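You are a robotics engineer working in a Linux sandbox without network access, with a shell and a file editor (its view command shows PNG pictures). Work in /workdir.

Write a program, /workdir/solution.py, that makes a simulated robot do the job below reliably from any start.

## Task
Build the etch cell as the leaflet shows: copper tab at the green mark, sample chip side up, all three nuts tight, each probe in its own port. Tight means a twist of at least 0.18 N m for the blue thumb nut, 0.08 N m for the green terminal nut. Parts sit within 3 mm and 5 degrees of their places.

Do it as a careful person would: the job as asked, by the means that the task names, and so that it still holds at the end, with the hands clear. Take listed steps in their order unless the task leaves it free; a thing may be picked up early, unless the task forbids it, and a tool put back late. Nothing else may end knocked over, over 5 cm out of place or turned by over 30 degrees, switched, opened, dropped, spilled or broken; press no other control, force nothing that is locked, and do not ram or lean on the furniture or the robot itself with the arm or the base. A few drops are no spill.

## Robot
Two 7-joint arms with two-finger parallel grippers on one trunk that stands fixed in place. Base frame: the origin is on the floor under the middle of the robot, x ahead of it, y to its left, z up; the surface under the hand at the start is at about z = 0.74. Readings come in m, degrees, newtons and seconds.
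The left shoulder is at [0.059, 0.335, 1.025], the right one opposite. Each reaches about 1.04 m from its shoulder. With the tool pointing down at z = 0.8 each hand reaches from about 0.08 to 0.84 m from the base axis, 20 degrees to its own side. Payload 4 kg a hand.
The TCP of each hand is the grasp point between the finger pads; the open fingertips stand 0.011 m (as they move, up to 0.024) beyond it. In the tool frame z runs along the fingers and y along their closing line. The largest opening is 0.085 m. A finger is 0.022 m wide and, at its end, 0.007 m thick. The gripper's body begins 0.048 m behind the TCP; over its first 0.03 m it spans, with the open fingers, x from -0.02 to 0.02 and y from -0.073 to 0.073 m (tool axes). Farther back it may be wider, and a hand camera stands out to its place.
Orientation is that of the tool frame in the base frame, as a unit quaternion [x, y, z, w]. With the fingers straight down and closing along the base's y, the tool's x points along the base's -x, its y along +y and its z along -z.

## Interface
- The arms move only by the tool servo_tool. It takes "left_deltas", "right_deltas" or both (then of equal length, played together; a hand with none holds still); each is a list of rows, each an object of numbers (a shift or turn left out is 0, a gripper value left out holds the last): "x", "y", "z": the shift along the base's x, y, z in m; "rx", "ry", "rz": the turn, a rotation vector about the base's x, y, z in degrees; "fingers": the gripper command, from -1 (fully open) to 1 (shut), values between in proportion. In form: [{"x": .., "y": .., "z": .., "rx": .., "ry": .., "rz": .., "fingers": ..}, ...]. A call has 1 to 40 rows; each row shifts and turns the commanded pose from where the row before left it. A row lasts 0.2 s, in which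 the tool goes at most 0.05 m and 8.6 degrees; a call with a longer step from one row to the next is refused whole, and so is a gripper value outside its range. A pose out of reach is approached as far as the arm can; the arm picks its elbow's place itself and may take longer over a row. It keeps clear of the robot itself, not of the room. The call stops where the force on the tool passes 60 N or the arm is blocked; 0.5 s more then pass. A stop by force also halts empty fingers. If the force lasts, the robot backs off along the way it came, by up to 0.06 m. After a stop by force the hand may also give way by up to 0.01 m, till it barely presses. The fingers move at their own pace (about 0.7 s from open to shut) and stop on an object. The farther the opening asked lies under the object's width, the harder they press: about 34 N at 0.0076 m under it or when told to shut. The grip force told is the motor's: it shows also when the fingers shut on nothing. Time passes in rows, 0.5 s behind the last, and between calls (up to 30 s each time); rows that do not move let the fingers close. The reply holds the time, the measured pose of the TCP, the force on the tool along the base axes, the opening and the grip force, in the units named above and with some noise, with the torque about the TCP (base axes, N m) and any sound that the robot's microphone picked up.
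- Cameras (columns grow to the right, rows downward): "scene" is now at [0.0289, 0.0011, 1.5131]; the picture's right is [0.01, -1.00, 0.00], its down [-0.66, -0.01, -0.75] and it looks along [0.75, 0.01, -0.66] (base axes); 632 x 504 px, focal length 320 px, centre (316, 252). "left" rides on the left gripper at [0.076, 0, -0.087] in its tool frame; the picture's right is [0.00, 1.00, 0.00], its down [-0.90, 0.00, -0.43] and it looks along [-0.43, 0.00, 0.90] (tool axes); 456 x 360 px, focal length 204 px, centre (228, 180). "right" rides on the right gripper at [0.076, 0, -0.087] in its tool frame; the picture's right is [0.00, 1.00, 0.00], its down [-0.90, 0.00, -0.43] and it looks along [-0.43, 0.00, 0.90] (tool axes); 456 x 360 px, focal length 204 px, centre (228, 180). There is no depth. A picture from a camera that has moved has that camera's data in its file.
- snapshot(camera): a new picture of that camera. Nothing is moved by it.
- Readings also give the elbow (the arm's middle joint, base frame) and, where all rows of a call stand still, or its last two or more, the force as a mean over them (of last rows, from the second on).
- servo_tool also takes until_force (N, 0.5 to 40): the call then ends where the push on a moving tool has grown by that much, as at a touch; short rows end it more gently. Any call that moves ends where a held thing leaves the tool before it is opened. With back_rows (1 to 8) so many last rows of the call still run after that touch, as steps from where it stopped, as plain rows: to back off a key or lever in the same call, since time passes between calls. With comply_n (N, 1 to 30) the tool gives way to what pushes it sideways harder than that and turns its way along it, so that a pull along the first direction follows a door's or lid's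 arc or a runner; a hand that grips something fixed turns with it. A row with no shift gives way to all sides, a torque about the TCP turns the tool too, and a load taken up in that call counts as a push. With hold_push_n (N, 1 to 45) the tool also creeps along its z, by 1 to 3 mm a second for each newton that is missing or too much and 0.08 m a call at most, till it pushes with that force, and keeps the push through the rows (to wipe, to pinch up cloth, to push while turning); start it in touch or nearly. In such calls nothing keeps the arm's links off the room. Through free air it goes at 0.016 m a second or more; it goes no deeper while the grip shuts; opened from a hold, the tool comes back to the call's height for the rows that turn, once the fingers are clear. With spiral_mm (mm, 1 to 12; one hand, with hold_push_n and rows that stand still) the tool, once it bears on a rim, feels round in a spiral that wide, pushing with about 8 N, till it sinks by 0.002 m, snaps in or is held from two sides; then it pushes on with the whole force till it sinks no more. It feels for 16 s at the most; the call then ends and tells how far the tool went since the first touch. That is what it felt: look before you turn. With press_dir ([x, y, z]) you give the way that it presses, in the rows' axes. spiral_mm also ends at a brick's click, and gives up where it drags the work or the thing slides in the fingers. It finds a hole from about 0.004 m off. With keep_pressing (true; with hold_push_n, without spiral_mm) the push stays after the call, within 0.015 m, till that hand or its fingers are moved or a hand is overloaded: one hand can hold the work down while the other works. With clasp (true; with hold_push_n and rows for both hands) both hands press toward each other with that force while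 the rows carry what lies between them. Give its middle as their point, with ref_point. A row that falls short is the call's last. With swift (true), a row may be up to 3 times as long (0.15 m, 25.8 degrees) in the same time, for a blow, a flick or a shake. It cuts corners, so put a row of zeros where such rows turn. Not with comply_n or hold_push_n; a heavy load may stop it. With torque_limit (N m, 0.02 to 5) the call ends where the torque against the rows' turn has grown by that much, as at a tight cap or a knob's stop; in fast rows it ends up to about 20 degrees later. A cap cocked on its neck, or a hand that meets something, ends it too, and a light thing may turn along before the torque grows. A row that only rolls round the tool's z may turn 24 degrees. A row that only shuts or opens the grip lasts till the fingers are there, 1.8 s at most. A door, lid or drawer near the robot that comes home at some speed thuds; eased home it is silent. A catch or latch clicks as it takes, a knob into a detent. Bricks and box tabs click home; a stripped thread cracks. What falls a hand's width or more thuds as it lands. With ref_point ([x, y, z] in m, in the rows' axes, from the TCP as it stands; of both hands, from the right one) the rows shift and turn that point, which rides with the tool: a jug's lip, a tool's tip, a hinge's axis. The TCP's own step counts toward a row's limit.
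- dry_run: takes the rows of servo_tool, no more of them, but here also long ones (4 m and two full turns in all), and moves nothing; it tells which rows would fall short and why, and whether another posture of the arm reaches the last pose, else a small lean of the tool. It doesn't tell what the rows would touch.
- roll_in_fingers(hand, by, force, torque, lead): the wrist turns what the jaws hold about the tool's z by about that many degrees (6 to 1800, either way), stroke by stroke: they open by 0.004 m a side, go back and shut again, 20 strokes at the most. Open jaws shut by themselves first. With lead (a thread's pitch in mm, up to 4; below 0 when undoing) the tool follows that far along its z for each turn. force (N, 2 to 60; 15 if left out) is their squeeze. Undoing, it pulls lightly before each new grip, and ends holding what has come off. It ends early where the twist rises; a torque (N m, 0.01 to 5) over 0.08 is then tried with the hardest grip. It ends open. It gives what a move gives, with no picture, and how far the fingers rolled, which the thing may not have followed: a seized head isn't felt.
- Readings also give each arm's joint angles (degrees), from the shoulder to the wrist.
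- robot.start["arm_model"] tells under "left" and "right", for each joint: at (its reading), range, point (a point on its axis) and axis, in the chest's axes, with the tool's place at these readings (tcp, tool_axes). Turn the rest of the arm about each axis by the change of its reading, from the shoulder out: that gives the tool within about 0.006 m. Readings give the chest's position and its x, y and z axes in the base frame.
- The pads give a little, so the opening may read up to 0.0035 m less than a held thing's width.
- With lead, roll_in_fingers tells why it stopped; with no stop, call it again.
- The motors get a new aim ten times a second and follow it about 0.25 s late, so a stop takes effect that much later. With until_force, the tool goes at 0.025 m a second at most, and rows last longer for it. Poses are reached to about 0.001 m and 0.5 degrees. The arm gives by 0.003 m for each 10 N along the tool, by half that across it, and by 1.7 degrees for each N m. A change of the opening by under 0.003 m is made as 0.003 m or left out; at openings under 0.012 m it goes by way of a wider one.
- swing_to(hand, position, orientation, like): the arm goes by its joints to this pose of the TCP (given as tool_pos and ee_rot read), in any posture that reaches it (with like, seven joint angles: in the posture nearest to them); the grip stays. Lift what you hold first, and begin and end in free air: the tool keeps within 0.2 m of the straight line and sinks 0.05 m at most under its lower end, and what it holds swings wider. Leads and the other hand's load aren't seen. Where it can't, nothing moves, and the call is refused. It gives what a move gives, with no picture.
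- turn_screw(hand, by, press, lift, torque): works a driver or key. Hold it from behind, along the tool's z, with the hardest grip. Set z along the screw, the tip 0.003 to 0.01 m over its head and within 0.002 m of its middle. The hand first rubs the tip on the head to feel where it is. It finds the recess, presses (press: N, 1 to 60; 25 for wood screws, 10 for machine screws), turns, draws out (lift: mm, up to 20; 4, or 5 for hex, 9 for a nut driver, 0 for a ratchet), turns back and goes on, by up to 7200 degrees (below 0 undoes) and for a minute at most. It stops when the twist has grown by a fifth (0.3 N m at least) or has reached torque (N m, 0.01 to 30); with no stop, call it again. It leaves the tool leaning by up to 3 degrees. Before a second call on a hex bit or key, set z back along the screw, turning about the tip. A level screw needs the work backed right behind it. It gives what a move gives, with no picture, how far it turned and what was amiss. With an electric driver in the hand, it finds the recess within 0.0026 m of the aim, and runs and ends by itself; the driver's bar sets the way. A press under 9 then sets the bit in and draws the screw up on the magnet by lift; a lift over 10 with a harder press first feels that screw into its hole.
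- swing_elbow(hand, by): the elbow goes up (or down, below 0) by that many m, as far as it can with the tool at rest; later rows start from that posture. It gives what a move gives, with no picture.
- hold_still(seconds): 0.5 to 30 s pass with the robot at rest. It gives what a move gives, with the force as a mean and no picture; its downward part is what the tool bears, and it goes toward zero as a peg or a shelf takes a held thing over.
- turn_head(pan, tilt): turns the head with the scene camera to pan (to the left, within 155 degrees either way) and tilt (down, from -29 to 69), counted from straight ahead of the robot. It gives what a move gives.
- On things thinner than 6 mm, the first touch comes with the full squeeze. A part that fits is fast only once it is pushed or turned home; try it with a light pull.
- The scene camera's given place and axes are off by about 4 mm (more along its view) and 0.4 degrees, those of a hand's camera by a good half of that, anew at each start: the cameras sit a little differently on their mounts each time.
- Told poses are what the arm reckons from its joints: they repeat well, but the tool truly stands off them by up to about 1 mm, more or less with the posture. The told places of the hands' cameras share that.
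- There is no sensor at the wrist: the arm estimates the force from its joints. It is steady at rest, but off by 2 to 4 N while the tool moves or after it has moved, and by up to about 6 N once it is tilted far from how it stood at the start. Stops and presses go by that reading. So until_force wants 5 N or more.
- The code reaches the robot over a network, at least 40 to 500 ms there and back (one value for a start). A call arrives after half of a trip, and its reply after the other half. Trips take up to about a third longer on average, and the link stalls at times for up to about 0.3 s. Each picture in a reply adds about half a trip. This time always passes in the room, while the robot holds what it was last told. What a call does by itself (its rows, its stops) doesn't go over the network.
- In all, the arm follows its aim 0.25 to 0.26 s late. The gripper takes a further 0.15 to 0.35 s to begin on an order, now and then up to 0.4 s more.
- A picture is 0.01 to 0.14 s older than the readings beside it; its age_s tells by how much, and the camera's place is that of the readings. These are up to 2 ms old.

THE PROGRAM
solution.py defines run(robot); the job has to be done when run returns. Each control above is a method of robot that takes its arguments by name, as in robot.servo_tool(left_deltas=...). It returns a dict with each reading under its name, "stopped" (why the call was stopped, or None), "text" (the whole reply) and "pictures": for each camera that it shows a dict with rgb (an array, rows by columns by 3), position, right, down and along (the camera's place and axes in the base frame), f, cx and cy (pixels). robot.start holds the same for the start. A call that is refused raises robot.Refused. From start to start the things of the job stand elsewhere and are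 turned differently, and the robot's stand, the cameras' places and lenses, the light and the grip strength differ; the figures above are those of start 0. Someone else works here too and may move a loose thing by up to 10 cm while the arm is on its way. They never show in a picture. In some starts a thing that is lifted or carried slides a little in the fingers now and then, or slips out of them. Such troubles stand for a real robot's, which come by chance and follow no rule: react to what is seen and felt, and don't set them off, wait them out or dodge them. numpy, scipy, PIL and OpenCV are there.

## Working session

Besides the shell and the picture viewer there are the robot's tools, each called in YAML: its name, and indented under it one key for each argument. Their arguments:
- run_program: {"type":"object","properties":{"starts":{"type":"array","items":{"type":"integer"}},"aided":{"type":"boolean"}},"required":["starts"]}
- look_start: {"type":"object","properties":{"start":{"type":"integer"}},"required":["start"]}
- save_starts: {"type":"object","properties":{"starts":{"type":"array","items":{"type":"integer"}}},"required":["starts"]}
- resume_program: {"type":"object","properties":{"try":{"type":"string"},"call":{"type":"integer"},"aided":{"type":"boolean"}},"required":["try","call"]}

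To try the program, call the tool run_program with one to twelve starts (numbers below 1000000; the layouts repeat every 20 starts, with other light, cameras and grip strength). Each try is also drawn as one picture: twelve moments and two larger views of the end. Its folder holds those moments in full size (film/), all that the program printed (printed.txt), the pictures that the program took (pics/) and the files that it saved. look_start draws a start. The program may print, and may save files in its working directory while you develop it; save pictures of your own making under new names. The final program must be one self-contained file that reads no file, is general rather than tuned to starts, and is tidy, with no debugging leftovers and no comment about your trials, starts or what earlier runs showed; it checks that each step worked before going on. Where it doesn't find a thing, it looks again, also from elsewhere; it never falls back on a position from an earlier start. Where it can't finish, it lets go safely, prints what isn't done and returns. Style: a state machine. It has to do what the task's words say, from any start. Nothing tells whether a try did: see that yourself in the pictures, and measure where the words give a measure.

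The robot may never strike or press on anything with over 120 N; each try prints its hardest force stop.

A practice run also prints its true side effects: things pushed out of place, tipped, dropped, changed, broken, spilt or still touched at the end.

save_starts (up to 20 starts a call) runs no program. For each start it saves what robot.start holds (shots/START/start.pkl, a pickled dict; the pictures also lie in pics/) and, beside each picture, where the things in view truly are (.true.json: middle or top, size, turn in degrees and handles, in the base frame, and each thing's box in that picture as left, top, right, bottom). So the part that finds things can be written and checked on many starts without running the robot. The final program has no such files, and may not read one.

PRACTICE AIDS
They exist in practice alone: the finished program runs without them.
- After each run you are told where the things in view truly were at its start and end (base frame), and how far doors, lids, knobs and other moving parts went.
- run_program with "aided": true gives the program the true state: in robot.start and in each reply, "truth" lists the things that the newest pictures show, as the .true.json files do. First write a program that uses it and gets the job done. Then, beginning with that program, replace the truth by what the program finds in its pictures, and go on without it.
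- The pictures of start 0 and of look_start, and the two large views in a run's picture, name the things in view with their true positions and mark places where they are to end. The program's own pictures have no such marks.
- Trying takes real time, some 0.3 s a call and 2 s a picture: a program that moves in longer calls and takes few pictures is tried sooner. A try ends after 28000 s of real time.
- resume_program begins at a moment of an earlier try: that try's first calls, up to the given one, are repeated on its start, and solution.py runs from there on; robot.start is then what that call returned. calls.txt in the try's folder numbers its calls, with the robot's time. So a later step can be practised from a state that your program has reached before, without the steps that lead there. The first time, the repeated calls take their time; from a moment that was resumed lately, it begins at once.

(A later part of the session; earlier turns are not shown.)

```bash
cd /workdir; cat src/a_model.py src/b_vision.py
```

```text
"""Builds the etch cell that the leaflet shows, with two arms and their hand cameras.

Lengths are in millimetres and angles in degrees; poses are 4 x 4 matrices in the base frame.
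A part's own frame lies in the middle of its underside, with x along its length and z up.
"""
import re
from collections import Counter
from dataclasses import dataclass, replace
from enum import Enum, auto
from functools import lru_cache
from itertools import islice, product

import cv2
import numpy as np
from numpy.linalg import inv, norm
from scipy.spatial.transform import Rotation


# ---------------------------------------------------------------------------------------------
# Poses
# ---------------------------------------------------------------------------------------------

UP = np.array([0.0, 0.0, 1.0])


def frame(shift=(0, 0, 0), turn=(0, 0, 0)):
    """The pose with this origin and rotation vector."""
    pose = np.eye(4)
    pose[:3, :3] = cv2.Rodrigues(np.radians(np.asarray(turn, float)))[0]
    pose[:3, 3] = shift
    return pose


def level(position, yaw=0.0):
    return frame(position, (0, 0, yaw))


def shifted(pose, by):
    return frame(by) @ pose


def raised(pose, by):
    return shifted(pose, by * UP)


def at_height(pose, z):
    return raised(pose, z - pose[2, 3])


def turned(pose, turn, about):
    """The pose turned by a rotation vector of the base frame about a point."""
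    return frame(about, turn) @ shifted(pose, -np.asarray(about, float))


def carry(pose, points):
    return np.asarray(points, float) @ pose[:3, :3].T + pose[:3, 3]


def turn_between(start, end):
    return Rotation.from_matrix(end[:3, :3] @ start[:3, :3].T).as_rotvec(degrees=True)


def between(start, end, share):
    """The pose that lies this share of the way from start to end."""
    return shifted(turned(start, share * turn_between(start, end), start[:3, 3]), share * (end - start)[:3, 3])


def turn_onto(start, end):
    """The smallest rotation vector that takes one direction into another."""
    axis = np.cross(start, end)
    if norm(axis) < 1e-9:
        return np.array([0.0 if np.dot(start, end) > 0 else 180.0, 0.0, 0.0])
    return axis / norm(axis) * np.degrees(np.arctan2(norm(axis), np.dot(start, end)))


def bearing(vector):
    return np.degrees(np.arctan2(vector[1], vector[0]))


def heading(angle):
    return np.array([np.cos(np.radians(angle)), np.sin(np.radians(angle)), 0.0])


def yaw_of(pose):
    return bearing(pose[:3, 0])


def tilt_of(pose):
    return np.degrees(np.arccos(np.clip(pose[2, 2], -1, 1)))


def apart(first, second):
    """The distance of two poses in the table's plane."""
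    return norm(first[:2, 3] - second[:2, 3])


def circle(radius, z, count=24):
    angles = np.linspace(0, 2 * np.pi, count, endpoint=False)
    return np.c_[radius * np.cos(angles), radius * np.sin(angles), np.full(count, z)]


# ---------------------------------------------------------------------------------------------
# The kit
# ---------------------------------------------------------------------------------------------

@dataclass(frozen=True)
class Colour:
    """A range of hue (degrees), saturation and value, with soft borders."""
    hue: tuple = (0, 360)
    saturation: tuple = (-1, 2)
    value: tuple = (-1, 2)

    def match(self, hsv):
        def within(x, limits, soft):
            return np.clip(0.5 + np.minimum(x - limits[0], limits[1] - x) / soft, 0, 1)

        match = within(hsv[..., 1], self.saturation, 0.06) * within(hsv[..., 2], self.value, 0.08)
        half = (self.hue[1] - self.hue[0]) / 2
        if half < 180:
            off = (hsv[..., 0] - self.hue[0] - half + 180) % 360 - 180
            grey = within(hsv[..., 1], (-1, 0.1), 0.06) * (self.saturation[0] < 0)     # greys suit any hue
            match = match * np.maximum(within(off, (-half, half), 6), grey)
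        return match

    def paled(self, share):
        """The range widened to take in the colour under glare."""
        return replace(self, saturation=(share * self.saturation[0], self.saturation[1]))


@dataclass(frozen=True)
class Box:
    length: float
    width: float
    bottom: float
    top: float
    x: float = 0.0
    y: float = 0.0

    def corners(self):
        return np.array([(self.x + i * self.length / 2, self.y + j * self.width / 2, z)
                         for z in (self.bottom, self.top) for i, j in ((-1, -1), (1, -1), (1, 1), (-1, 1))])

    def outline(self, footed=True):
        return Outline([tuple(c[:2]) for c in self.corners()[[0, 1, 2, 3, 0]]], self.top, self.top - self.bottom, footed)


@dataclass(frozen=True, eq=False)
class Outline:
    """The edge of a top face, with the face to its left and a wall of some depth under it."""
    path: list
    z: float
    depth: float
    footed: bool = True     # whether the wall's foot stands out against the background


@dataclass(frozen=True, eq=False)
class Slab:
    """A part made of boxes, known by the edges of its top faces. The fingers take it by boxes[0]."""
    name: str
    colour: Colour
    boxes: tuple
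    outlines: tuple
    holes: tuple = ()           # x, radius, z and depth of each
    turns: tuple = (0, 180)     # the yaws at which it looks the same

    @property
    def width(self):
        return self.boxes[0].width

    @property
    def height(self):
        return max(box.top for box in self.boxes)

    @lru_cache(maxsize=None)
    def hull(self):
        return np.vstack([box.corners() for box in self.boxes])


@dataclass(frozen=True, eq=False)
class Round:
    """A turned part: a stack of drums. The fingers take it where it is widest."""
    name: str
    colour: Colour
    drums: tuple                # the diameter, bottom and top of each, from below
    bore: float = 0.0           # the diameter of what shows in the middle of its faces

    @property
    def width(self):
        return max(drum[0] for drum in self.drums)

    @property
    def height(self):
        return self.drums[-1][2]

    @property
    def low(self):
        return min(bottom for diameter, bottom, _ in self.drums if diameter == self.width)

    @property
    def high(self):
        return max(top for diameter, _, top in self.drums if diameter == self.width)

    @property
    def middle(self):
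        return (self.low + self.high) / 2

    @property
    def boxes(self):
        return tuple(Box(diameter, diameter, bottom, top) for diameter, bottom, top in self.drums)

    @lru_cache(maxsize=None)
    def hull(self):
        return np.vstack([circle(diameter / 2, z) for diameter, *ends in self.drums for z in ends])

    def drums_toward(self, z):
        """The drums in the order in which they cover each other for an eye at this height."""
        return sorted(self.drums, key=lambda drum: -max(drum[1] - z, z - drum[2]))


def middle_of(kind, pose):
    return carry(pose, (kind.middle if isinstance(kind, Round) else kind.height / 2) * UP)


def underside(kind, pose):
    return carry(pose, kind.hull())[:, 2].min()


TABLE_Z = 740.0
STUD_X, STUD_TOP = 86.0, 78.0               # in the base's frame
TERMINAL_Y, TERMINAL_TOP = -58.0, 19.0      # in the copper plate's frame
TRAY_FLOOR, RAIL_TOP = 8.0, 16.0
TIP_GAP = 0.7                               # between the fingertips and what a part lies on


def plate(name, colour, width, thickness, window):
    box = Box(196, width, 0, thickness)
    holes = tuple((x, r, thickness, thickness) for x, r in ((-STUD_X, 4.7), (STUD_X, 4.7), (0, window)))
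    return Slab(name, colour, (box,), (box.outline(),), holes)


def tray(name, fittings):
    rims = [Box(4, 300, 0, 11, x=s * 118) for s in (-1, 1)] + [Box(240, 4, 0, 11, y=s * 148) for s in (-1, 1)]
    return Slab(name, Colour((155, 192), (0.15, 0.7), (0.2, 2)), (Box(240, 300, 0, TRAY_FLOOR), *rims, *fittings),
                (Box(240, 300, 0, 11).outline(),))


def probe(name, colour):
    return Round(name, colour, ((5, 0, 44), (14, 44, 68), (3.5, 68, 75)))


BASE = Slab("base", Colour((185, 240), (-1, 0.45), (0.15, 0.68)),
            (Box(230, 150, 0, 20), Box(8, 8, 20, STUD_TOP, x=-STUD_X), Box(8, 8, 20, STUD_TOP, x=STUD_X)),
            (Box(230, 150, 0, 20).outline(),))
COPPER = Slab("copper plate", Colour((5, 40), (0.36, 2), (0.2, 2)),
              (Box(196, 36, 0, 5), Box(24, 48, 0, 5, y=-42), Box(6, 6, 5, TERMINAL_TOP, y=TERMINAL_Y)),
              (Outline([(-98, -18), (-12, -18), (-12, -66), (12, -66), (12, -18), (98, -18), (98, 18), (-98, 18),
                        (-98, -18)], 5, 5),),
              ((-STUD_X, 4.7, 5, 5), (STUD_X, 4.7, 5, 5)), turns=(0,))
BEIGE = plate("beige sample plate", Colour((30, 62), (0.16, 0.5), (0.4, 2)), 48, 10, 15.7)
SEAL = plate("black seal plate", Colour(saturation=(-1, 0.33), value=(-1, 0.40)), 44, 5, 10)
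BODY = Slab("white cell body", Colour(saturation=(-1, 0.15), value=(0.55, 2)),
            (Box(100, 52, 12, 55), Box(196, 52, 0, 12)),
            (Box(100, 52, 12, 55).outline(footed=False),
             Outline([(-44.5, -20), (-44.5, 20), (44.5, 20), (44.5, -20), (-44.5, -20)], 55, 43, footed=False),
             Outline([(50, -26), (98, -26), (98, 26), (50, 26)], 12, 12),
             Outline([(-50, 26), (-98, 26), (-98, -26), (-50, -26)], 12, 12)),
            ((-STUD_X, 4.6, 12, 12), (STUD_X, 4.6, 12, 12)))
PORTS_X = (-34.5, -11.5, 11.5, 34.5)
LID = Slab("grey lid", Colour((170, 290), (-1, 0.24), (0.4, 0.95)),
           (Box(100, 52, 6, 16), Box(87, 39, 0, 6)), (Box(100, 52, 6, 16).outline(),),
           tuple((x, 3.4, 16, 16) for x in PORTS_X))
RACK = Box(170, 26, TRAY_FLOOR, 54, y=122)
RACK_X = (-66, -22, 22, 66)
PLATE_TRAY = tray("plate tray", [Box(8, 230, TRAY_FLOOR, RAIL_TOP, x=s * 54, y=25) for s in (-1, 1)])
CELL_TRAY = tray("cell tray", [RACK])
# The leaflet leans back behind the trays; this is the space that the hands leave to it, in the cell tray's frame.
LEAFLET = Slab("leaflet", Colour(), tuple(Box(440, 200, 0, z + 15, x=-288, y=286 + 0.56 * z) for z in range(0, 270, 15)), ())

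GREEN = Colour((100, 153), (0.3, 2), (0.12, 2))
BLUE = Colour((207, 236), (0.36, 2), (0.2, 2))
CHIP = Round("purple chip sample", Colour((240, 300), (0.16, 2), (0.12, 2)), ((28, 0, 1), (29.8, 1, 9)), 11)
FILLED_WINDOW = Round("chip in its window", CHIP.colour, ((31.4, 0, 10),))
RING = Round("orange ring", Colour((5, 35), (0.36, 2), (0.25, 2)), ((22, 0, 5),), 9.5)
THUMB_NUT = Round("blue thumb nut", BLUE, ((17, 0, 5), (26.5, 5, 16)), 8)
TERMINAL_NUT = Round("green terminal nut", GREEN, ((14, 0, 5), (21.5, 5, 16)), 6)
NUTS = (THUMB_NUT, TERMINAL_NUT)
RED_PROBE = probe("red probe", Colour((340, 372), (0.4, 2), (0.2, 2)))
BLUE_PROBE = probe("blue probe", BLUE)
BLACK_PROBE = probe("black probe", Colour(saturation=(-1, 0.35), value=(-1, 0.42)))
YELLOW_PROBE = probe("yellow probe", Colour((40, 66), (0.48, 2), (0.3, 2)))
PROBES = (RED_PROBE, BLUE_PROBE, BLACK_PROBE, YELLOW_PROBE)     # from left to right, seen from the green mark


@dataclass(eq=False)
class Thing:
    kind: object
    pose: np.ndarray = None     # None while its place isn't known
    seated: bool = False        # whether it is on the cell, and goes where that goes


@dataclass(frozen=True)
class Thread:
    pitch: float
    length: float               # how far the nut has to be screwed down
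    tight: float                # the twist in N m that counts as tight
    twist: float                # and the one to tighten it to


@dataclass(frozen=True, eq=False)
class Step:
    """One line of the leaflet: a kind of part and its seat in the frame of the part that guides it."""
    kind: object
    host: Slab
    seat: tuple
    entry: float                # how high over its seat the part first meets its guide
    play: float                 # how well it has to be lined up with it
    thread: Thread = None
    drop: float = 0.0           # how high over its seat the fingers have to let go
    lowest_tips: float = TIP_GAP    # how far they have to stay over its underside


def on_studs(kind, x, z, play=1.1, thread=None):
    return Step(kind, BASE, (x, 0, z), STUD_TOP - z, play, thread)


STEPS = (
    on_studs(COPPER, 0, 21),
    on_studs(BEIGE, 0, 26),
    Step(CHIP, BEIGE, (0, 0, 0), 10, 0.5, drop=7, lowest_tips=3.8),
    on_studs(SEAL, 0, 36),
    on_studs(BODY, 0, 41),
    *(on_studs(RING, x, 53) for x in (-STUD_X, STUD_X)),
    *(on_studs(THUMB_NUT, x, 58, 0.7, Thread(1.25, 7.5, 0.18, 0.3)) for x in (-STUD_X, STUD_X)),
    Step(TERMINAL_NUT, COPPER, (0, TERMINAL_Y, 5), TERMINAL_TOP - 5, 0.7, Thread(1.0, 6, 0.08, 0.16)),
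    Step(LID, BODY, (0, 0, 49), 6, 0.6, lowest_tips=7.5),
    *(Step(kind, LID, (x, 0, -28), 44, 0.5) for kind, x in zip(PROBES[::-1], PORTS_X[::-1])),
)


# ---------------------------------------------------------------------------------------------
# The hand
# ---------------------------------------------------------------------------------------------

WIDEST = 85.0
PAD_HALF = 11.0
DOWN = frame(turn=(0, 180, 0))
CAMERA_IN_TOOL = frame((76, 0, -87), (0, -25.5, 0)) @ level((0, 0, 0), 90)


def tool_pose(position, yaw, tilt=0.0):
    """Fingers down, turned about the vertical, then tilted about the closing line (camera side up)."""
    return level(position, yaw) @ DOWN @ frame(turn=(0, tilt, 0))


def fingertip(opening):
    """How far the fingertips stand beyond the TCP; their links swing on an arc."""
    return np.sqrt(57.5 ** 2 - (opening / 2 - 5.5) ** 2) - 33.6


def finger_solids(opening):
    """Convex pieces of the fingers and their links, as (half width, profile in y and z)."""
    y, z = opening / 2, fingertip(opening)
    return [(PAD_HALF, [(y, z), (y + 7, z), (y + 8, z - 38), (y, z - 38)]),
            (8.0, [(y + 7, z - 4), (y + 12, z - 14), (y + 15, z - 40), (y + 7, z - 40)]),
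            (19.5, [(y + 1, z - 42), (y + 9, z - 38), (y + 16, z - 46), (24, -85), (5, -78)]),
            (14.0, [(y + 12, z - 42), (y + 32, z - 48), (72, -85), (30, -100), (y + 12, z - 55)])]


def gripper_hulls(opening):
    """The corner points of each convex piece of the gripper that its camera can see."""
    hulls = [np.array([(x, side * y, z) for x in (-half, half) for y, z in profile])
             for half, profile in finger_solids(opening) for side in (-1, 1)]
    return hulls + [np.array(list(product((-20, 18), (-30, 30), (-52, -80))), float)]


@lru_cache(maxsize=None)
def hand_points(opening):
    """Points on the outside of the fingers, the palm, the camera and the wrist, and a margin for each."""
    pieces = []
    for spacing, (half, profile) in zip((3.5, 8, 6, 8), finger_solids(opening)):
        xs = np.linspace(-half, half, int(2 * half / spacing) + 2)
        edge = np.vstack([np.linspace(start, end, int(norm(np.subtract(end, start)) / (1.6 * spacing)) + 2)[:-1]
                          for start, end in zip(profile, profile[1:] + profile[:1])])
        pieces.append([(x, side * y, z) for y, z in edge for x in xs for side in (-1, 1)])
    pieces += [list(product(np.linspace(-20, 20, 7), np.linspace(-30, 30, 9), (-48,))),
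               list(product(np.linspace(45, 85, 5), np.linspace(-45, 45, 7), (-150,))),
< truncated lines 387-728 >
...-------------------------------------------------------------------------------------------

def patches(view, colour):
    """The middle and the area of each patch of a colour."""
    _, _, stats, middles = cv2.connectedComponentsWithStats(view.mask(colour))
    return [(middle, area) for middle, area in zip(middles[1:], stats[1:, cv2.CC_STAT_AREA]) if area >= 8]


def cover(pixels, corners, swell, blur):
    """How much of each pixel the convex hull of the corners covers, in a blurred picture."""
    hull = cv2.convexHull(np.float32(corners))[:, 0]
    outward = (np.roll(hull, -1, axis=0) - hull)[:, ::-1] * np.float32((1, -1))
    outward /= np.maximum(norm(outward, axis=1, keepdims=True), 1e-6)
    distance = (outward @ pixels.T - np.sum(outward * hull, axis=1, keepdims=True)).max(axis=0)
    return 0.5 - 0.5 * np.tanh((distance - np.float32(swell)) / np.float32(blur))


class Window:
    """The pixels on and round a part, and the background that they would show without it."""

    def __init__(self, kind, pose, view, blur, others):
        self.view, self.blur = view, np.hypot(1.2 * blur, 1.1)
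        eye = carry(inv(pose), view.eye)[2]
        self.shapes = []        # the walls and faces as convex shapes, the farthest first
        for diameter, bottom, top in kind.drums_toward(eye):
            middle = carry(pose, [(0, 0, (bottom + top) / 2)])
            if top < kind.high and screened(view.eye, middle, others, 0)[0]:
                continue
            face = top if 2 * eye > bottom + top else bottom
            self.shapes += [np.vstack([circle(diameter / 2, z) for z in (bottom, top)]), circle(diameter / 2, face)]
            bore = circle(kind.bore / 2, face)
        if kind.bore:
            self.shapes.append(bore)

        part = np.zeros(view.free.shape, np.uint8)
        for shape in self.shapes:
            cv2.fillConvexPoly(part, cv2.convexHull(np.int32(np.round(view.project(carry(pose, shape))))), 1)
        left, top, width, height = cv2.boundingRect(part)
        left, top = max(left - 16, 0), max(top - 16, 0)
        area = np.s_[top:top + height + 32, left:left + width + 32]
        rgb, free, part = view.rgb[area], view.free[area], part[area]
        part = part | (grown(part, 6) & view.mask(kind.colour)[area])
        outside = free * (1 - grown(part, 2))
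        background = sum(share * cv2.GaussianBlur(np.dstack([rgb * outside[..., None], outside]), (0, 0), reach)
                         for share, reach in ((1, 1), (1e-3, 6)))
        background = background[..., :3] / np.maximum(background[..., 3:], 1e-12)
        change = cv2.GaussianBlur((rgb - background) * (free * grown(part, 2))[..., None], (0, 0), blur)
        use = grown(part, int(1.5 + blur)) * free > 0
        if blur > 1.5:
            use[::2] = use[:, ::2] = False
        self.pixels = np.float32(np.argwhere(use)[:, ::-1] + (left, top))
        self.background = cv2.GaussianBlur(background, (0, 0), blur)[use]
        self.colours = self.background + change[use]

    def misses(self, pose, swell):
        """The picture less the drawn part, whose shapes get the colours and shading that suit best."""
        slope = (self.pixels - self.pixels.mean(axis=0)).T / 20
        open_share, layers = 1.0, []
        for index, shape in reversed(list(enumerate(self.shapes))):
            share = open_share * cover(self.pixels, self.view.project(carry(pose, shape)), swell, self.blur)
            layers += [share] if index % 2 else [share, *(share * slope)]
            open_share = open_share - share
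        layers = np.array(layers)
        own = self.colours - open_share[:, None] * self.background
        return own - layers.T @ np.linalg.solve(layers @ layers.T + 0.01 * np.eye(len(layers)), layers @ own)

    def explained(self, pose, swell):
        left, whole = (np.minimum(norm(change, axis=1), 60) ** 2
                       for change in (self.misses(pose, swell), self.colours - self.background))
        return 1 - left.sum() / (whole + 1).sum()


def grown(mask, by):
    return cv2.dilate(mask, cv2.getStructuringElement(cv2.MORPH_ELLIPSE, (2 * by + 1,) * 2))


def round_match(kind, pose, views):
    """The share of the part's coloured drum that has its colour."""
    points = carry(pose, np.vstack([circle(0.36 * kind.width, z) for z in (kind.high - 1, kind.high)]))
    matches = np.concatenate([kind.colour.paled(0.4).match(view.colours(points)) for view in views])
    return float(matches.mean()) if len(matches) >= 10 else 0.0


def nudged(kind, pose, by):
    """The pose of a round part, shifted and turned about its middle in its own axes."""
    return pose @ frame(kind.middle * UP) @ frame(by[:3], by[3:6]) @ frame(-kind.middle * UP)


def fit_round(kind, guess, views, sigma, others=()):
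    """Fits the pose to the pictures. sigma tells how well the guess is known, in the part's own axes."""
    x = np.zeros(7)     # the last unknown is how much the lens widens or narrows the shapes
    for blur in (2.5, 1.6, 0.7, 0.7):
        windows = [Window(kind, nudged(kind, guess, x), view, blur, others) for view in views]
        windows = [window for window in windows if len(window.pixels) > 25]
        if not windows:
            return Fit(guess, 0.0)
        x = solve(lambda v: np.concatenate([w.misses(nudged(kind, guess, v), v[6]).ravel() for w in windows]) / (20 * blur),
                  x, np.zeros(7), (*sigma, 0.2), trust=0.06 * blur ** 3)
    pose = nudged(kind, guess, x)
    explained = np.mean([window.explained(pose, x[6]) for window in windows])
    return Fit(pose, float(explained) * min(1.0, round_match(kind, pose, views) / 0.4))


class Patch:
    """The pixels on and round a part, and how much of each has the part's colour."""

    def __init__(self, kind, pose, view, blur):
        self.kind, self.view, self.blur = kind, view, np.hypot(1.2 * blur, 0.8)
        middle = middle_of(kind, pose)
        reach = min(0.8 * np.hypot(kind.width, kind.high - kind.low) * view.scale(middle) + 2 * blur, 60)
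        steps = np.arange(-reach, reach, max(1.0, 0.7 * blur))
        pixels = np.dstack(np.meshgrid(steps, steps)).reshape(-1, 2)
        pixels = np.float32(pixels[norm(pixels, axis=1) < reach] + view.project(middle))
        mask = cv2.GaussianBlur(np.float32(view.mask(kind.colour.paled(0.6))), (0, 0), blur)
        seen = view.shows(pixels)
        self.pixels, self.shares = pixels[seen], sample(mask, pixels[None])[0][seen]

    def misses(self, pose, swell):
        """The part drawn at this pose less the picture. Its narrow drums and its bore are not coloured."""
        kind, drawn = self.kind, 0.0
        eye = carry(inv(pose), self.view.eye)[2]

        def covered(points, grow):
            return cover(self.pixels, self.view.project(carry(pose, points)), grow, self.blur)

        for diameter, bottom, top in kind.drums_toward(eye):
            coloured = diameter > 0.9 * kind.width
            rims = np.vstack([circle(diameter / 2, z) for z in (bottom, top)])
            drawn += (coloured - drawn) * covered(rims, swell if coloured else -swell)
        if kind.bore and not 0 < eye < kind.height:
            drawn *= 1 - 0.6 * covered(circle(kind.bore / 2, kind.height if eye > 0 else 0), -swell)
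        return drawn - self.shares


def fit_patch(kind, guess, views, sigma):
    """Fits the pose to the part's colour alone, which shadows and shiny steel don't mislead."""
    x = np.zeros(7)
    for blur in (2.5, 1.5, 0.8, 0.8):
        patches = [Patch(kind, nudged(kind, guess, x), view, blur) for view in views]
        patches = [patch for patch in patches if len(patch.pixels) > 25]
        if not patches:
            return Fit(guess, 0.0)

        def misses(v):
            return np.concatenate([patch.misses(nudged(kind, guess, v), v[6]) for patch in patches])

        x = solve(lambda v: misses(v) / 0.2, x, np.zeros(7), (*sigma, 0.3), trust=0.3)
        x[6] = np.clip(x[6], -1.5, 1.5)
    return Fit(nudged(kind, guess, x), 1 - 1.3 * np.sum(misses(x) ** 2) / sum(np.sum(p.shares ** 2) + 1 for p in patches))


def centred_at(kind, point, tilt=0.0, way=0.0):
    """The pose of a round part with its middle at the point, tilted toward a bearing."""
    return level(point, way) @ frame(turn=(0, tilt, 0)) @ frame(-kind.middle * UP)


def best_of(fits):
    return max(fits, key=lambda fit: fit.quality)


def confirmed(kind, fit, views):
    """The fit, with its quality lowered unless the part's colour fills its shape."""
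    return Fit(fit.pose, min(fit.quality, 0.25 + fit_patch(kind, fit.pose, views, (1, 1, 1, 0, 0, 0)).quality))


def fit_standing(kind, point, views, others):
    """Fits a round part that stands upright or leans on something."""
    upright = fit_round(kind, centred_at(kind, point), views, (8, 8, 8, 0, 0, 0), others)
    point = middle_of(kind, upright.pose) if upright.quality > 0.5 else point
    leaning = best_of(fit_round(kind, centred_at(kind, point, 20, way), views, (4, 4, 4, 20, 20, 0), others)
                      for way in range(0, 360, 90))
    fit = leaning if 12 < tilt_of(leaning.pose) < 50 and leaning.quality > upright.quality + 0.012 else upright
    return confirmed(kind, fit, views)


def shaft_contrast(pose, views):
    """How much the shaft of a probe that lies at this pose stands out from both of its sides."""
    line, side = carry(pose, np.outer(np.linspace(4, 38, 12), UP)), 5 * np.cross(pose[:3, 2], UP)
    left, shaft, right = (np.vstack([sample(view.rgb, view.project(line + k * side)[None])[0] for view in views]) for k in (-1, 0, 1))
    return np.median(np.minimum(norm(shaft - left, axis=1), norm(shaft - right, axis=1)))


def fit_fallen(kind, point, views):
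    """Fits a round part that lies on its side, or a nut that stands on its head."""
    poses = [centred_at(kind, point, 90, way) for way in range(0, 360, 45)] + [centred_at(kind, point, 180)] * (kind in NUTS)
    fit = best_of(fit_patch(kind, pose, views, (8, 8, 8, 25, 3, 0)) for pose in poses)
    if kind in PROBES:      # its head looks the same either way round
        fit.pose = max((nudged(kind, fit.pose, (0, 0, 0, way + off, 0, 0)) for way in (0, 180) for off in (0, -2, 2, -4, 4)),
                       key=lambda pose: shaft_contrast(pose, views))
        fit.quality *= min(1.0, shaft_contrast(fit.pose, views) / 20)
    return fit


def chip_right_way_round(pose, views):
    """The sample at this pose or turned over, whichever has its pale chip on the face where the views show it."""
    votes = 0.0
    for view in views:
        eye = carry(inv(pose), view.eye)
        middle, rim = (sample(view.rgb, view.project(carry(pose, circle(radius, CHIP.height * (eye[2] > 0))))[None])[0]
                       for radius in (2.5, 10.5))
        votes += eye[2] / norm(eye) * np.clip(norm(middle.mean(axis=0) - np.median(rim, axis=0)) - 30, -20, 20)
    return pose if votes > 0 else nudged(CHIP, pose, (0, 0, 0, 180, 0, 0))


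def fit_any_way_up(kind, point, views, others=()):
    if kind in PROBES:
        return fit_fallen(kind, point, views)
    fit = fit_standing(kind, point, views, others)
    if fit.quality < 0.85 or underside(kind, fit.pose) < TABLE_Z - 2.5:
        fit = best_of([fit, fit_fallen(kind, point, views)])
    return Fit(chip_right_way_round(fit.pose, views), fit.quality) if kind is CHIP else fit


def round_candidates(kind, views, z):
    """Points near height z where the views show a patch of the part's colour and size, the surest first."""
    sightings = []
    for view in views:
        for pixel, area in patches(view, kind.colour):
            point = view.on_plane(pixel, z)
            size = area / (kind.width * max(kind.width, kind.high - kind.low) * view.scale(point) ** 2)
            if in_workspace(point) and 0.2 < size < 2.2:
                sightings.append(point)
    points = []
    while sightings:
        group = max(([p for p in sightings if norm(p - seed) < 13] for seed in sightings), key=len)
        points.append(np.mean(group, axis=0))
        sightings = [p for p in sightings if norm(p - points[-1]) > 14]
    return points


def hidden_share(eye, point, others):
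    """How much of the point's surroundings other things hide from the eye."""
    return screened(eye, point + circle(10, 4, 12), others, -1).mean()


def nearest_views(views, point, others):
    """Up to three of the views that show the point and its surroundings, the nearest first."""
    showing = [view for view in views if view.shows(view.project(point + circle(12, 0, 8))).all()]
    shares = [hidden_share(view.eye, point, others) for view in showing]
    clear = [view for view, share in zip(showing, shares) if share < min(shares) + 0.3]
    return sorted(clear, key=lambda view: norm(view.eye - point))[:3]


# ---------------------------------------------------------------------------------------------
# Calibrating a hand camera
# ---------------------------------------------------------------------------------------------

def pad_edges(view, span):
    """The outlines of the wide open finger pads, matched in the picture."""
    samples = []
    for side in (-1, 1):
        y, z = side * WIDEST / 2, 10.05
        samples += [((-10.2, y, z - back), (0, -side, 0), (0, 0, 1)) for back in np.linspace(5, 20, 5)]
        samples += [((x, y, z), (0, -side, 0), (1, 0, 0)) for x in np.linspace(-7, 7, 5)]
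        samples += [((9.3, y + side * out, z), (1, 0, 0), (0, 1, 0)) for out in (2, 3, 4, 5)]
    local, outward, along = np.array(samples, float).transpose(1, 0, 2)
    axes = view.tool[:3, :3].T
    pixels, across = image_normals(view, carry(view.tool, local), outward @ axes, along @ axes)
    offset, clear = view.trace(pixels, across, span, Colour(value=(-1, 0.4)))
    found = pixels + offset[:, None] * across
    use = clear & (sample(view.rgb, (found + 3 * across)[None])[0].max(axis=1) > 100)
    return Edges(view, local[use], found[use], across[use], np.full(use.sum(), 0.15 * span), len(local))


def calibrate(views, base):
    """Finds the views' mount error from the finger pads and from the base seen from several sides."""
    mount = views[0].mount
    x = np.zeros(6)
    for span in (9, 6, 4, 3, 2, 2):
        pads = [pad_edges(view, span) for view in views]
        pose = base @ level(x[:3], x[5])
        edges = [slab_edges(BASE, pose, view, span) for view in views]

        def residuals(v):
            moved = base @ level(v[:3], v[5])
            return np.concatenate([e.misses(moved, v[6:]) / e.noise for e in edges]
                                  + [e.misses(e.view.tool, v[6:]) / e.noise for e in pads])

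        result = solve(residuals, np.append(x, mount), np.zeros(12), (20, 20, 3, 0, 0, 5, 3, 3, 3, 0.3, 0.3, 0.3), 4)
        x, mount[:] = result[:6], result[6:]
    pose = base @ level(x[:3], x[5])
    close = sum(np.sum(np.abs(e.misses(pose)) < 0.7 + e.noise) for e in edges)
    return Fit(pose, close / max(sum(e.sought for e in edges), 1))
```

```bash
cd /workdir; sed -n 380,390p src/a_model.py; sed -n 1,338p src/b_vision.py
```

```text
    for spacing, (half, profile) in zip((3.5, 8, 6, 8), finger_solids(opening)):
        xs = np.linspace(-half, half, int(2 * half / spacing) + 2)
        edge = np.vstack([np.linspace(start, end, int(norm(np.subtract(end, start)) / (1.6 * spacing)) + 2)[:-1]
                          for start, end in zip(profile, profile[1:] + profile[:1])])
        pieces.append([(x, side * y, z) for y, z in edge for x in xs for side in (-1, 1)])
    pieces += [list(product(np.linspace(-20, 20, 7), np.linspace(-30, 30, 9), (-48,))),
               list(product(np.linspace(45, 85, 5), np.linspace(-45, 45, 7), (-150,))),
               carry(CAMERA_IN_TOOL, list(product((-17, 0, 17), (-17, 0, 17), (-30, -15, 0)))),
               *(circle(radius, z, 20) for radius, z in ((36, -75), (40, -100), (47, -140), (47, -200), (50, -300)))]
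    margins = [0, 0, 1, 1, 2] + [8] * (len(pieces) - 5)
    return np.vstack(pieces), np.repeat(margins, [len(piece) for piece in pieces]).astype(float)


# ---------------------------------------------------------------------------------------------
# Pictures
# ---------------------------------------------------------------------------------------------

def to_hsv(rgb):
    return cv2.cvtColor(np.float32(rgb).reshape(-1, 1, 3) / 255, cv2.COLOR_RGB2HSV).reshape(rgb.shape)


def sample(image, pixels):
    """The image at an array of pixel positions with two leading axes; zero outside of it."""
    return cv2.remap(image, np.float32(pixels), None, cv2.INTER_LINEAR)


class View:
    """A hand camera's picture. It shares `mount`, the error of the camera's told place, with its hand."""

    def __init__(self, picture, tcp, mount, opening):
        self.rgb = cv2.GaussianBlur(np.float32(picture["rgb"]), (0, 0), 0.6)
        self.focal = picture["f"]
        self.centre = np.array([picture["cx"], picture["cy"]]) - 0.5
        axes = np.array([picture["right"], picture["down"], picture["along"]]).T
        self.tool = frame(tcp, Rotation.from_matrix(axes @ CAMERA_IN_TOOL[:3, :3].T).as_rotvec(degrees=True))
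        self.told = self.tool @ CAMERA_IN_TOOL
        self.mount = mount
        self.masks = {}
        self.free = np.zeros(self.rgb.shape[:2], np.float32)
        self.free[2:-2, 2:-2] = 1
        for hull in gripper_hulls(opening):
            corners = cv2.convexHull(np.int32(np.round(self.project(carry(self.tool, hull)))))
            cv2.fillConvexPoly(self.free, corners, 0)
        self.free = cv2.erode(self.free, np.ones((3, 3), np.uint8))

    def camera(self, mount=None):
        mount = self.mount if mount is None else mount
        return self.told @ frame(mount[:3], mount[3:])

    @property
    def eye(self):
        return self.camera()[:3, 3]

    def project(self, points, mount=None):
        local = carry(inv(self.camera(mount)), points)
        return local[..., :2] / np.maximum(local[..., 2:], 1.0) * self.focal + self.centre

    def on_plane(self, pixel, z):
        ray = self.camera()[:3, :3] @ np.append((pixel - self.centre) / self.focal, 1)
        return self.eye + ray * (z - self.eye[2]) / min(ray[2], -1e-6)

    def scale(self, point):
        """Pixels per millimetre at a point."""
        return self.focal / max(carry(inv(self.camera()), point)[2], 1.0)

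    def shows(self, pixels):
        return sample(self.free, pixels[None])[0] > 0.99

    def colours(self, points):
        """The HSV colours at those of the points that are in view."""
        pixels = self.project(points)
        seen = self.shows(pixels)
        return to_hsv(sample(self.rgb, pixels[None])[0])[seen]

    def mask(self, colour):
        if colour not in self.masks:
            self.masks[colour] = np.uint8((colour.match(to_hsv(self.rgb)) > 0.5) & (self.free > 0))
        return self.masks[colour]

    def trace(self, pixels, normals, span, colour=None, inset=0.0):
        """Finds an edge along each outward normal: its offset, and whether there is a clear one.

        An edge counts for more if it has the colour on its inner side, behind a wall that is inset pixels wide.
        """
        steps = np.arange(-span - 2.5, span + 1.01, 0.5)
        along = normals[:, ::-1] * (1, -1)
        lines = pixels[:, None] + steps[:, None] * normals[:, None]
        profile = sum(sample(self.rgb, lines + k * along[:, None]) for k in (-1, 0, 1)) / 3
        slope = norm(profile[:, 4:] - profile[:, 2:-2], axis=2)
        offsets = steps[3:-1]
        before, peak, after = slope[:, :-2], slope[:, 1:-1], slope[:, 2:]
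        merit = np.sqrt(peak) * (peak >= before) * (peak > after) * np.exp(-0.5 * (offsets[1:-1] / span) ** 2)
        if colour is not None:
            inside = sample(self.rgb, lines[:, :-6] - (inset * normals.T).T[:, None])
            merit *= 0.35 + 0.65 * colour.match(to_hsv(inside))
        rows, best = np.arange(len(pixels)), merit.argmax(axis=1)
        before, peak, after = before[rows, best], peak[rows, best], after[rows, best]
        offset = offsets[1:-1][best] + 0.25 * np.clip((after - before) / np.maximum(2 * peak - before - after, 1e-3), -1, 1)
        return offset, (merit[rows, best] > 0) & (peak > 5)


def solve(residuals, start, centre, sigma, rounds=3, trust=1.0):
    """Robust least squares on residuals in units of their noise, with a normal prior on the unknowns.

    trust, under 1, allows for residuals that are not independent of each other.
    """
    x = np.array(start, float)
    free = np.flatnonzero(sigma)
    for _ in range(rounds):
        r = residuals(x)
        jacobian = np.array([(residuals(x + 0.01 * np.eye(len(x))[i]) - r) / 0.01 for i in free]).T
        weighted = trust * jacobian.T / (1 + (r / 1.5) ** 2)
        prior = np.asarray(sigma, float)[free] ** -2
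        x[free] -= np.linalg.solve(weighted @ jacobian + np.diag(prior), weighted @ r + prior * (x - centre)[free])
    return x


@dataclass
class Fit:
    pose: np.ndarray
    quality: float


# ---------------------------------------------------------------------------------------------
# Fitting parts to the edges in the pictures
# ---------------------------------------------------------------------------------------------

@lru_cache(maxsize=None)
def edge_samples(kind):
    """Points on the slab's edges, their outward normals, the depth of the wall under each and whether its foot shows."""
    samples = []
    for outline in kind.outlines:
        for start, end in zip(np.array(outline.path[:-1], float), np.array(outline.path[1:], float)):
            length = norm(end - start)
            way = (end - start) / length
            samples += [((*(start + s * way), outline.z), (way[1], -way[0], 0), outline.depth, outline.footed)
                        for s in np.linspace(2.5, length - 2.5, int(length / (3 if length < 60 else 5)))]
    for x, radius, z, depth in kind.holes:
        samples += [(way * radius + (x, 0, z), -way, depth, False) for way in circle(1, 0, 12)]
    return tuple(map(np.array, zip(*samples)))


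def hidden(eye, points, thing, margin):
    """Whether the thing's boxes, grown by a margin, stand between the eye and each point."""
    to_local = inv(thing.pose)
    start = carry(to_local, points)
    way = carry(to_local, eye) - start
    way[np.abs(way) < 1e-6] = 1e-6
    result = np.zeros(len(points), bool)
    for box in thing.kind.boxes:
        corners = box.corners()
        times = (np.array([corners[0] - margin, corners[6] + margin])[:, None] - start) / way
        result |= np.maximum(times.min(axis=0).max(axis=1), 0) < np.minimum(times.max(axis=0).min(axis=1), 1)
    return result


def screened(eye, points, things, margin):
    """Whether any of the things hides each point."""
    return np.any([np.zeros(len(points), bool), *(hidden(eye, points, thing, margin) for thing in things)], axis=0)


def image_normals(view, points, outward, along):
    pixels = view.project(points)
    tangent = view.project(points + 0.5 * along) - pixels
    normals = tangent[:, ::-1] * (1, -1) / np.maximum(norm(tangent, axis=1, keepdims=True), 1e-9)
    sign = np.sign(np.sum(normals * (view.project(points + 0.5 * outward) - pixels), axis=1))
    return pixels, normals * sign[:, None]


@dataclass
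class Edges:
    """Model points, and the picture's edges that were matched to them."""
    view: View
    points: np.ndarray
    pixels: np.ndarray
    normals: np.ndarray
    noise: np.ndarray
    sought: int

    def misses(self, pose, mount=None):
        return np.sum((self.view.project(carry(pose, self.points), mount) - self.pixels) * self.normals, axis=1)


def slab_edges(kind, pose, view, span, others=()):
    """The slab's silhouette, and the top edges over walls that show wide enough to tell both apart."""
    tops, normals, depths, footed = edge_samples(kind)
    feet, outward = tops - depths[:, None] * UP, normals @ pose[:3, :3].T
    pixels, across = image_normals(view, carry(pose, tops), outward, np.cross(pose[:3, 2], outward))
    wall = np.sum((view.project(carry(pose, feet)) - pixels) * across, axis=1)
    at_foot = footed & (wall > 0)
    at_top = ~at_foot | (wall > 2 * span)
    local, outward = np.vstack([tops[at_top], feet[at_foot]]), np.vstack([outward[at_top], outward[at_foot]])
    noise = 0.12 * span + np.append(0.3 * np.clip(wall[at_top], 0, 2.5), 0.15 * np.clip(wall[at_foot], 0, 1.5))

    points = carry(pose, local)
    pixels, across = image_normals(view, points, outward, np.cross(pose[:3, 2], outward))
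    seen = view.shows(pixels) & view.shows(pixels + 2 * across) & view.shows(pixels - 2 * across)
    seen &= ~hidden(view.eye, points, Thing(kind, pose), -0.3) & ~screened(view.eye, points, others, 2.0)
    offset, clear = view.trace(pixels, across, span, kind.colour, np.append(0 * wall[at_top], wall[at_foot]))
    use = seen & clear
    return Edges(view, local[use], (pixels + offset[:, None] * across)[use], across[use], noise[use], int(seen.sum()))


def filled_in(corners, spacing):
    """The corners of a polygon, and points on its longer sides."""
    return np.vstack([np.linspace(start, end, int(norm(end - start) / spacing) + 2)[:-1]
                      for start, end in zip(corners, np.roll(corners, -1, axis=0))])


def round_edges(kind, pose, view, span, others=()):
    """The silhouette of a round part, as far as nothing hides it: its rims' outer arcs and the sides of a shaft."""
    rims = [np.vstack([circle(diameter / 2, z, int(20 + 1.5 * diameter)) for z in ends]) for diameter, *ends in kind.drums]
    shapes = [np.float32(view.project(carry(pose, rim))) for rim in rims]
    parts = [(np.zeros((0, 3)), np.zeros((0, 2)), np.zeros((0, 2)), np.zeros(0, bool), np.zeros(0, bool))]
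    for (diameter, bottom, top), rim, shape in zip(kind.drums, rims, shapes):
        corners = np.flatnonzero(~screened(view.eye, carry(pose, rim), others, -1.5))
        if len(corners) < 3 or diameter < 4:
            continue
        local = rim[corners[cv2.convexHull(shape[corners], returnPoints=False)[:, 0]]]
        if top - bottom > 4 * diameter:
            local = filled_in(local, 4)
        pixels = np.float32(view.project(carry(pose, local)))
        tangents = np.roll(pixels, -1, axis=0) - np.roll(pixels, 1, axis=0)
        across = tangents[:, ::-1] * (1, -1) / np.maximum(norm(tangents, axis=1, keepdims=True), 1e-6)
        seen = view.shows(pixels) & view.shows(pixels + 2 * across)
        for other in shapes:
            if other is not shape:
                seen &= cover(pixels, other, 1.5, 0.1) < 0.5
        offset, clear = view.trace(pixels, across, span, kind.colour if diameter == kind.width else None)
        parts.append((local, pixels + offset[:, None] * across, across, seen, seen & clear))
    local, pixels, across, seen, use = map(np.concatenate, zip(*parts))
    return Edges(view, local[use], pixels[use], across[use], np.full(use.sum(), 0.3 + 0.12 * span), int(seen.sum()))


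def face_points(kind):
    """Points on the slab's top faces, a little inside their edges."""
    points, normals, *_ = edge_samples(kind)
    return points - 3 * normals


def face_match(kind, pose, views, others=()):
    """The share of the slab's top that has its colour."""
    colours = []
    for view in views:
        points = carry(pose, face_points(kind))
        seen = ~hidden(view.eye, points, Thing(kind, pose), -0.3) & ~screened(view.eye, points, others, 1.0)
        if seen.any():
            colours.append(view.colours(points[seen]))
    colours = np.vstack(colours) if colours else np.zeros((0, 3))
    if len(colours) < 10:
        return 0.0
    return float(surface_match(kind, colours).mean())


def surface_match(kind, hsv):
    match = kind.colour.match(hsv)
    if kind is COPPER:      # glare bleaches the bare metal
        match = np.maximum(match, 0.6 * Colour(value=(0.93, 2)).match(hsv))
    return match


NARROW, WIDE = (3, 2, 2), (7, 5, 3, 2, 2)       # how many pixels far edges are sought, round by round


def fit_edges(kind, guess, views, sigma, spans=WIDE, others=(), axes=None):
    """Fits the pose to the edges. sigma tells how well the guess is known, in the given axes or the part's own."""
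    axes = guess if axes is None else axes
    slab = isinstance(kind, Slab)

    def pose_at(v):
        return axes @ frame(v[:3], v[3:]) @ inv(axes) @ guess

    x = np.zeros(6)
    for span in spans:
        found = [(slab_edges if slab else round_edges)(kind, pose_at(x), view, span, others) for view in views]
        if sum(len(edges.points) for edges in found) < (20 if slab else 8):
            return Fit(guess, 0.0)
        x = solve(lambda v: np.concatenate([e.misses(pose_at(v)) / e.noise for e in found]),
                  x, np.zeros(6), sigma, trust=1.0 if slab else 0.3)
    pose = pose_at(x)
    close = sum(np.sum(np.abs(edges.misses(pose)) < 0.7 + edges.noise) for edges in found)
    share = close / sum(edges.sought for edges in found)
    colour = face_match(kind, pose, views, others) / 0.5 if slab else round_match(kind, pose, views) / 0.4
    return Fit(pose, share * min(1.0, colour))


WORKSPACE = ((270, -700), (870, 700))


def top_view(kind, views, z, xs, ys):
    """The views blended on a level plane: where they show it, the slab's colour there and the edges' tensor."""
    grid = np.dstack([*np.meshgrid(xs, ys), np.full((len(ys), len(xs)), z)])
    total, weights = 0.0, 0.0
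    for view in views:
        pixels = view.project(grid)
        top = sample(view.rgb, pixels)
        weight = cv2.erode(np.float32(sample(view.free, pixels) > 0.99), np.ones((3, 3), np.uint8))
        weight *= np.float32((view.eye[2] - z) / norm(grid - view.eye, axis=2)) ** 10
        along_x, along_y = (cv2.Sobel(top, cv2.CV_32F, *order, scale=0.2) for order in ((1, 0), (0, 1)))
        tensor = [np.sum(a * b, axis=2) for a, b in ((along_x, along_x), (along_x, along_y), (along_y, along_y))]
        total = total + weight * np.float32([surface_match(kind, to_hsv(top)), *tensor])
        weights = weights + weight
    return np.float32(weights > 0), *(total / np.maximum(weights, 1e-12))


def slab_candidates(kind, views, z, count=4):
    """Rough poses of a slab whose underside is near z, by matching its outline in a top view."""
    cell = 4.0
    outline = kind.outlines[0]
    xs, ys = (np.arange(low - 60, high + 60, cell) for low, high in zip(*WORKSPACE))
    valid, match, xx, xy, yy = top_view(kind, views, z + outline.z, xs, ys)
    local, normals, *_ = edge_samples(kind)
    on_outline = (local[:, 2] == outline.z) & (np.abs(normals).max(axis=1) == 1)
    local, normals = local[on_outline], normals[on_outline]
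    inside = local - (3 if kind is BODY else 8) * normals
    half = int(np.abs(local[:, :2]).max() * 1.45 / cell) + 2

    def mean_over(image, points, yaw):
        kernel = np.zeros((2 * half + 1,) * 2, np.float32)
        cells = np.int32(np.round(carry(level((0, 0, 0), yaw), points)[:, :2] / cell)) + half
        np.add.at(kernel, (cells[:, 1], cells[:, 0]), 1 / len(points))
        seen, total = (cv2.filter2D(a, -1, kernel, borderType=cv2.BORDER_CONSTANT) for a in (valid, image * valid))
        return (total / np.maximum(seen, 0.6)).clip(0)

    best, best_yaw = np.zeros(valid.shape), np.zeros(valid.shape)
    for yaw in np.arange(0, 360 // len(kind.turns), 4):
        score = mean_over(match, inside, yaw)
        for axis, power in ((0, 0.4), (1, 0.8)):
            c, s, _ = heading(yaw + 90 * axis)
            across = (c * c * xx + 2 * c * s * xy + s * s * yy).clip(0)
            edge = np.float32(np.clip((np.sqrt(across) - np.sqrt((xx + yy - across).clip(0))) / 18, 0, 1))
            score = score * mean_over(edge, local[np.abs(normals[:, axis]) == 1], yaw) ** power
        best_yaw[score > best] = yaw
        best = np.maximum(best, score)
    poses = []
    while len(poses) < count and best.max() > 0.15:
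        row, column = np.unravel_index(best.argmax(), best.shape)
        poses.append(level((xs[column], ys[row], z), best_yaw[row, column]))
        cv2.circle(best, (int(column), int(row)), int(kind.width / 2 / cell), 0, -1)
    return poses


def in_workspace(point):
    return bool(np.all(point[:2] > WORKSPACE[0]) and np.all(point[:2] < WORKSPACE[1]))


# ---------------------------------------------------------------------------------------------
# Finding round parts by drawing them into the picture
# ---------------------------------------------------------------------------------------------
```

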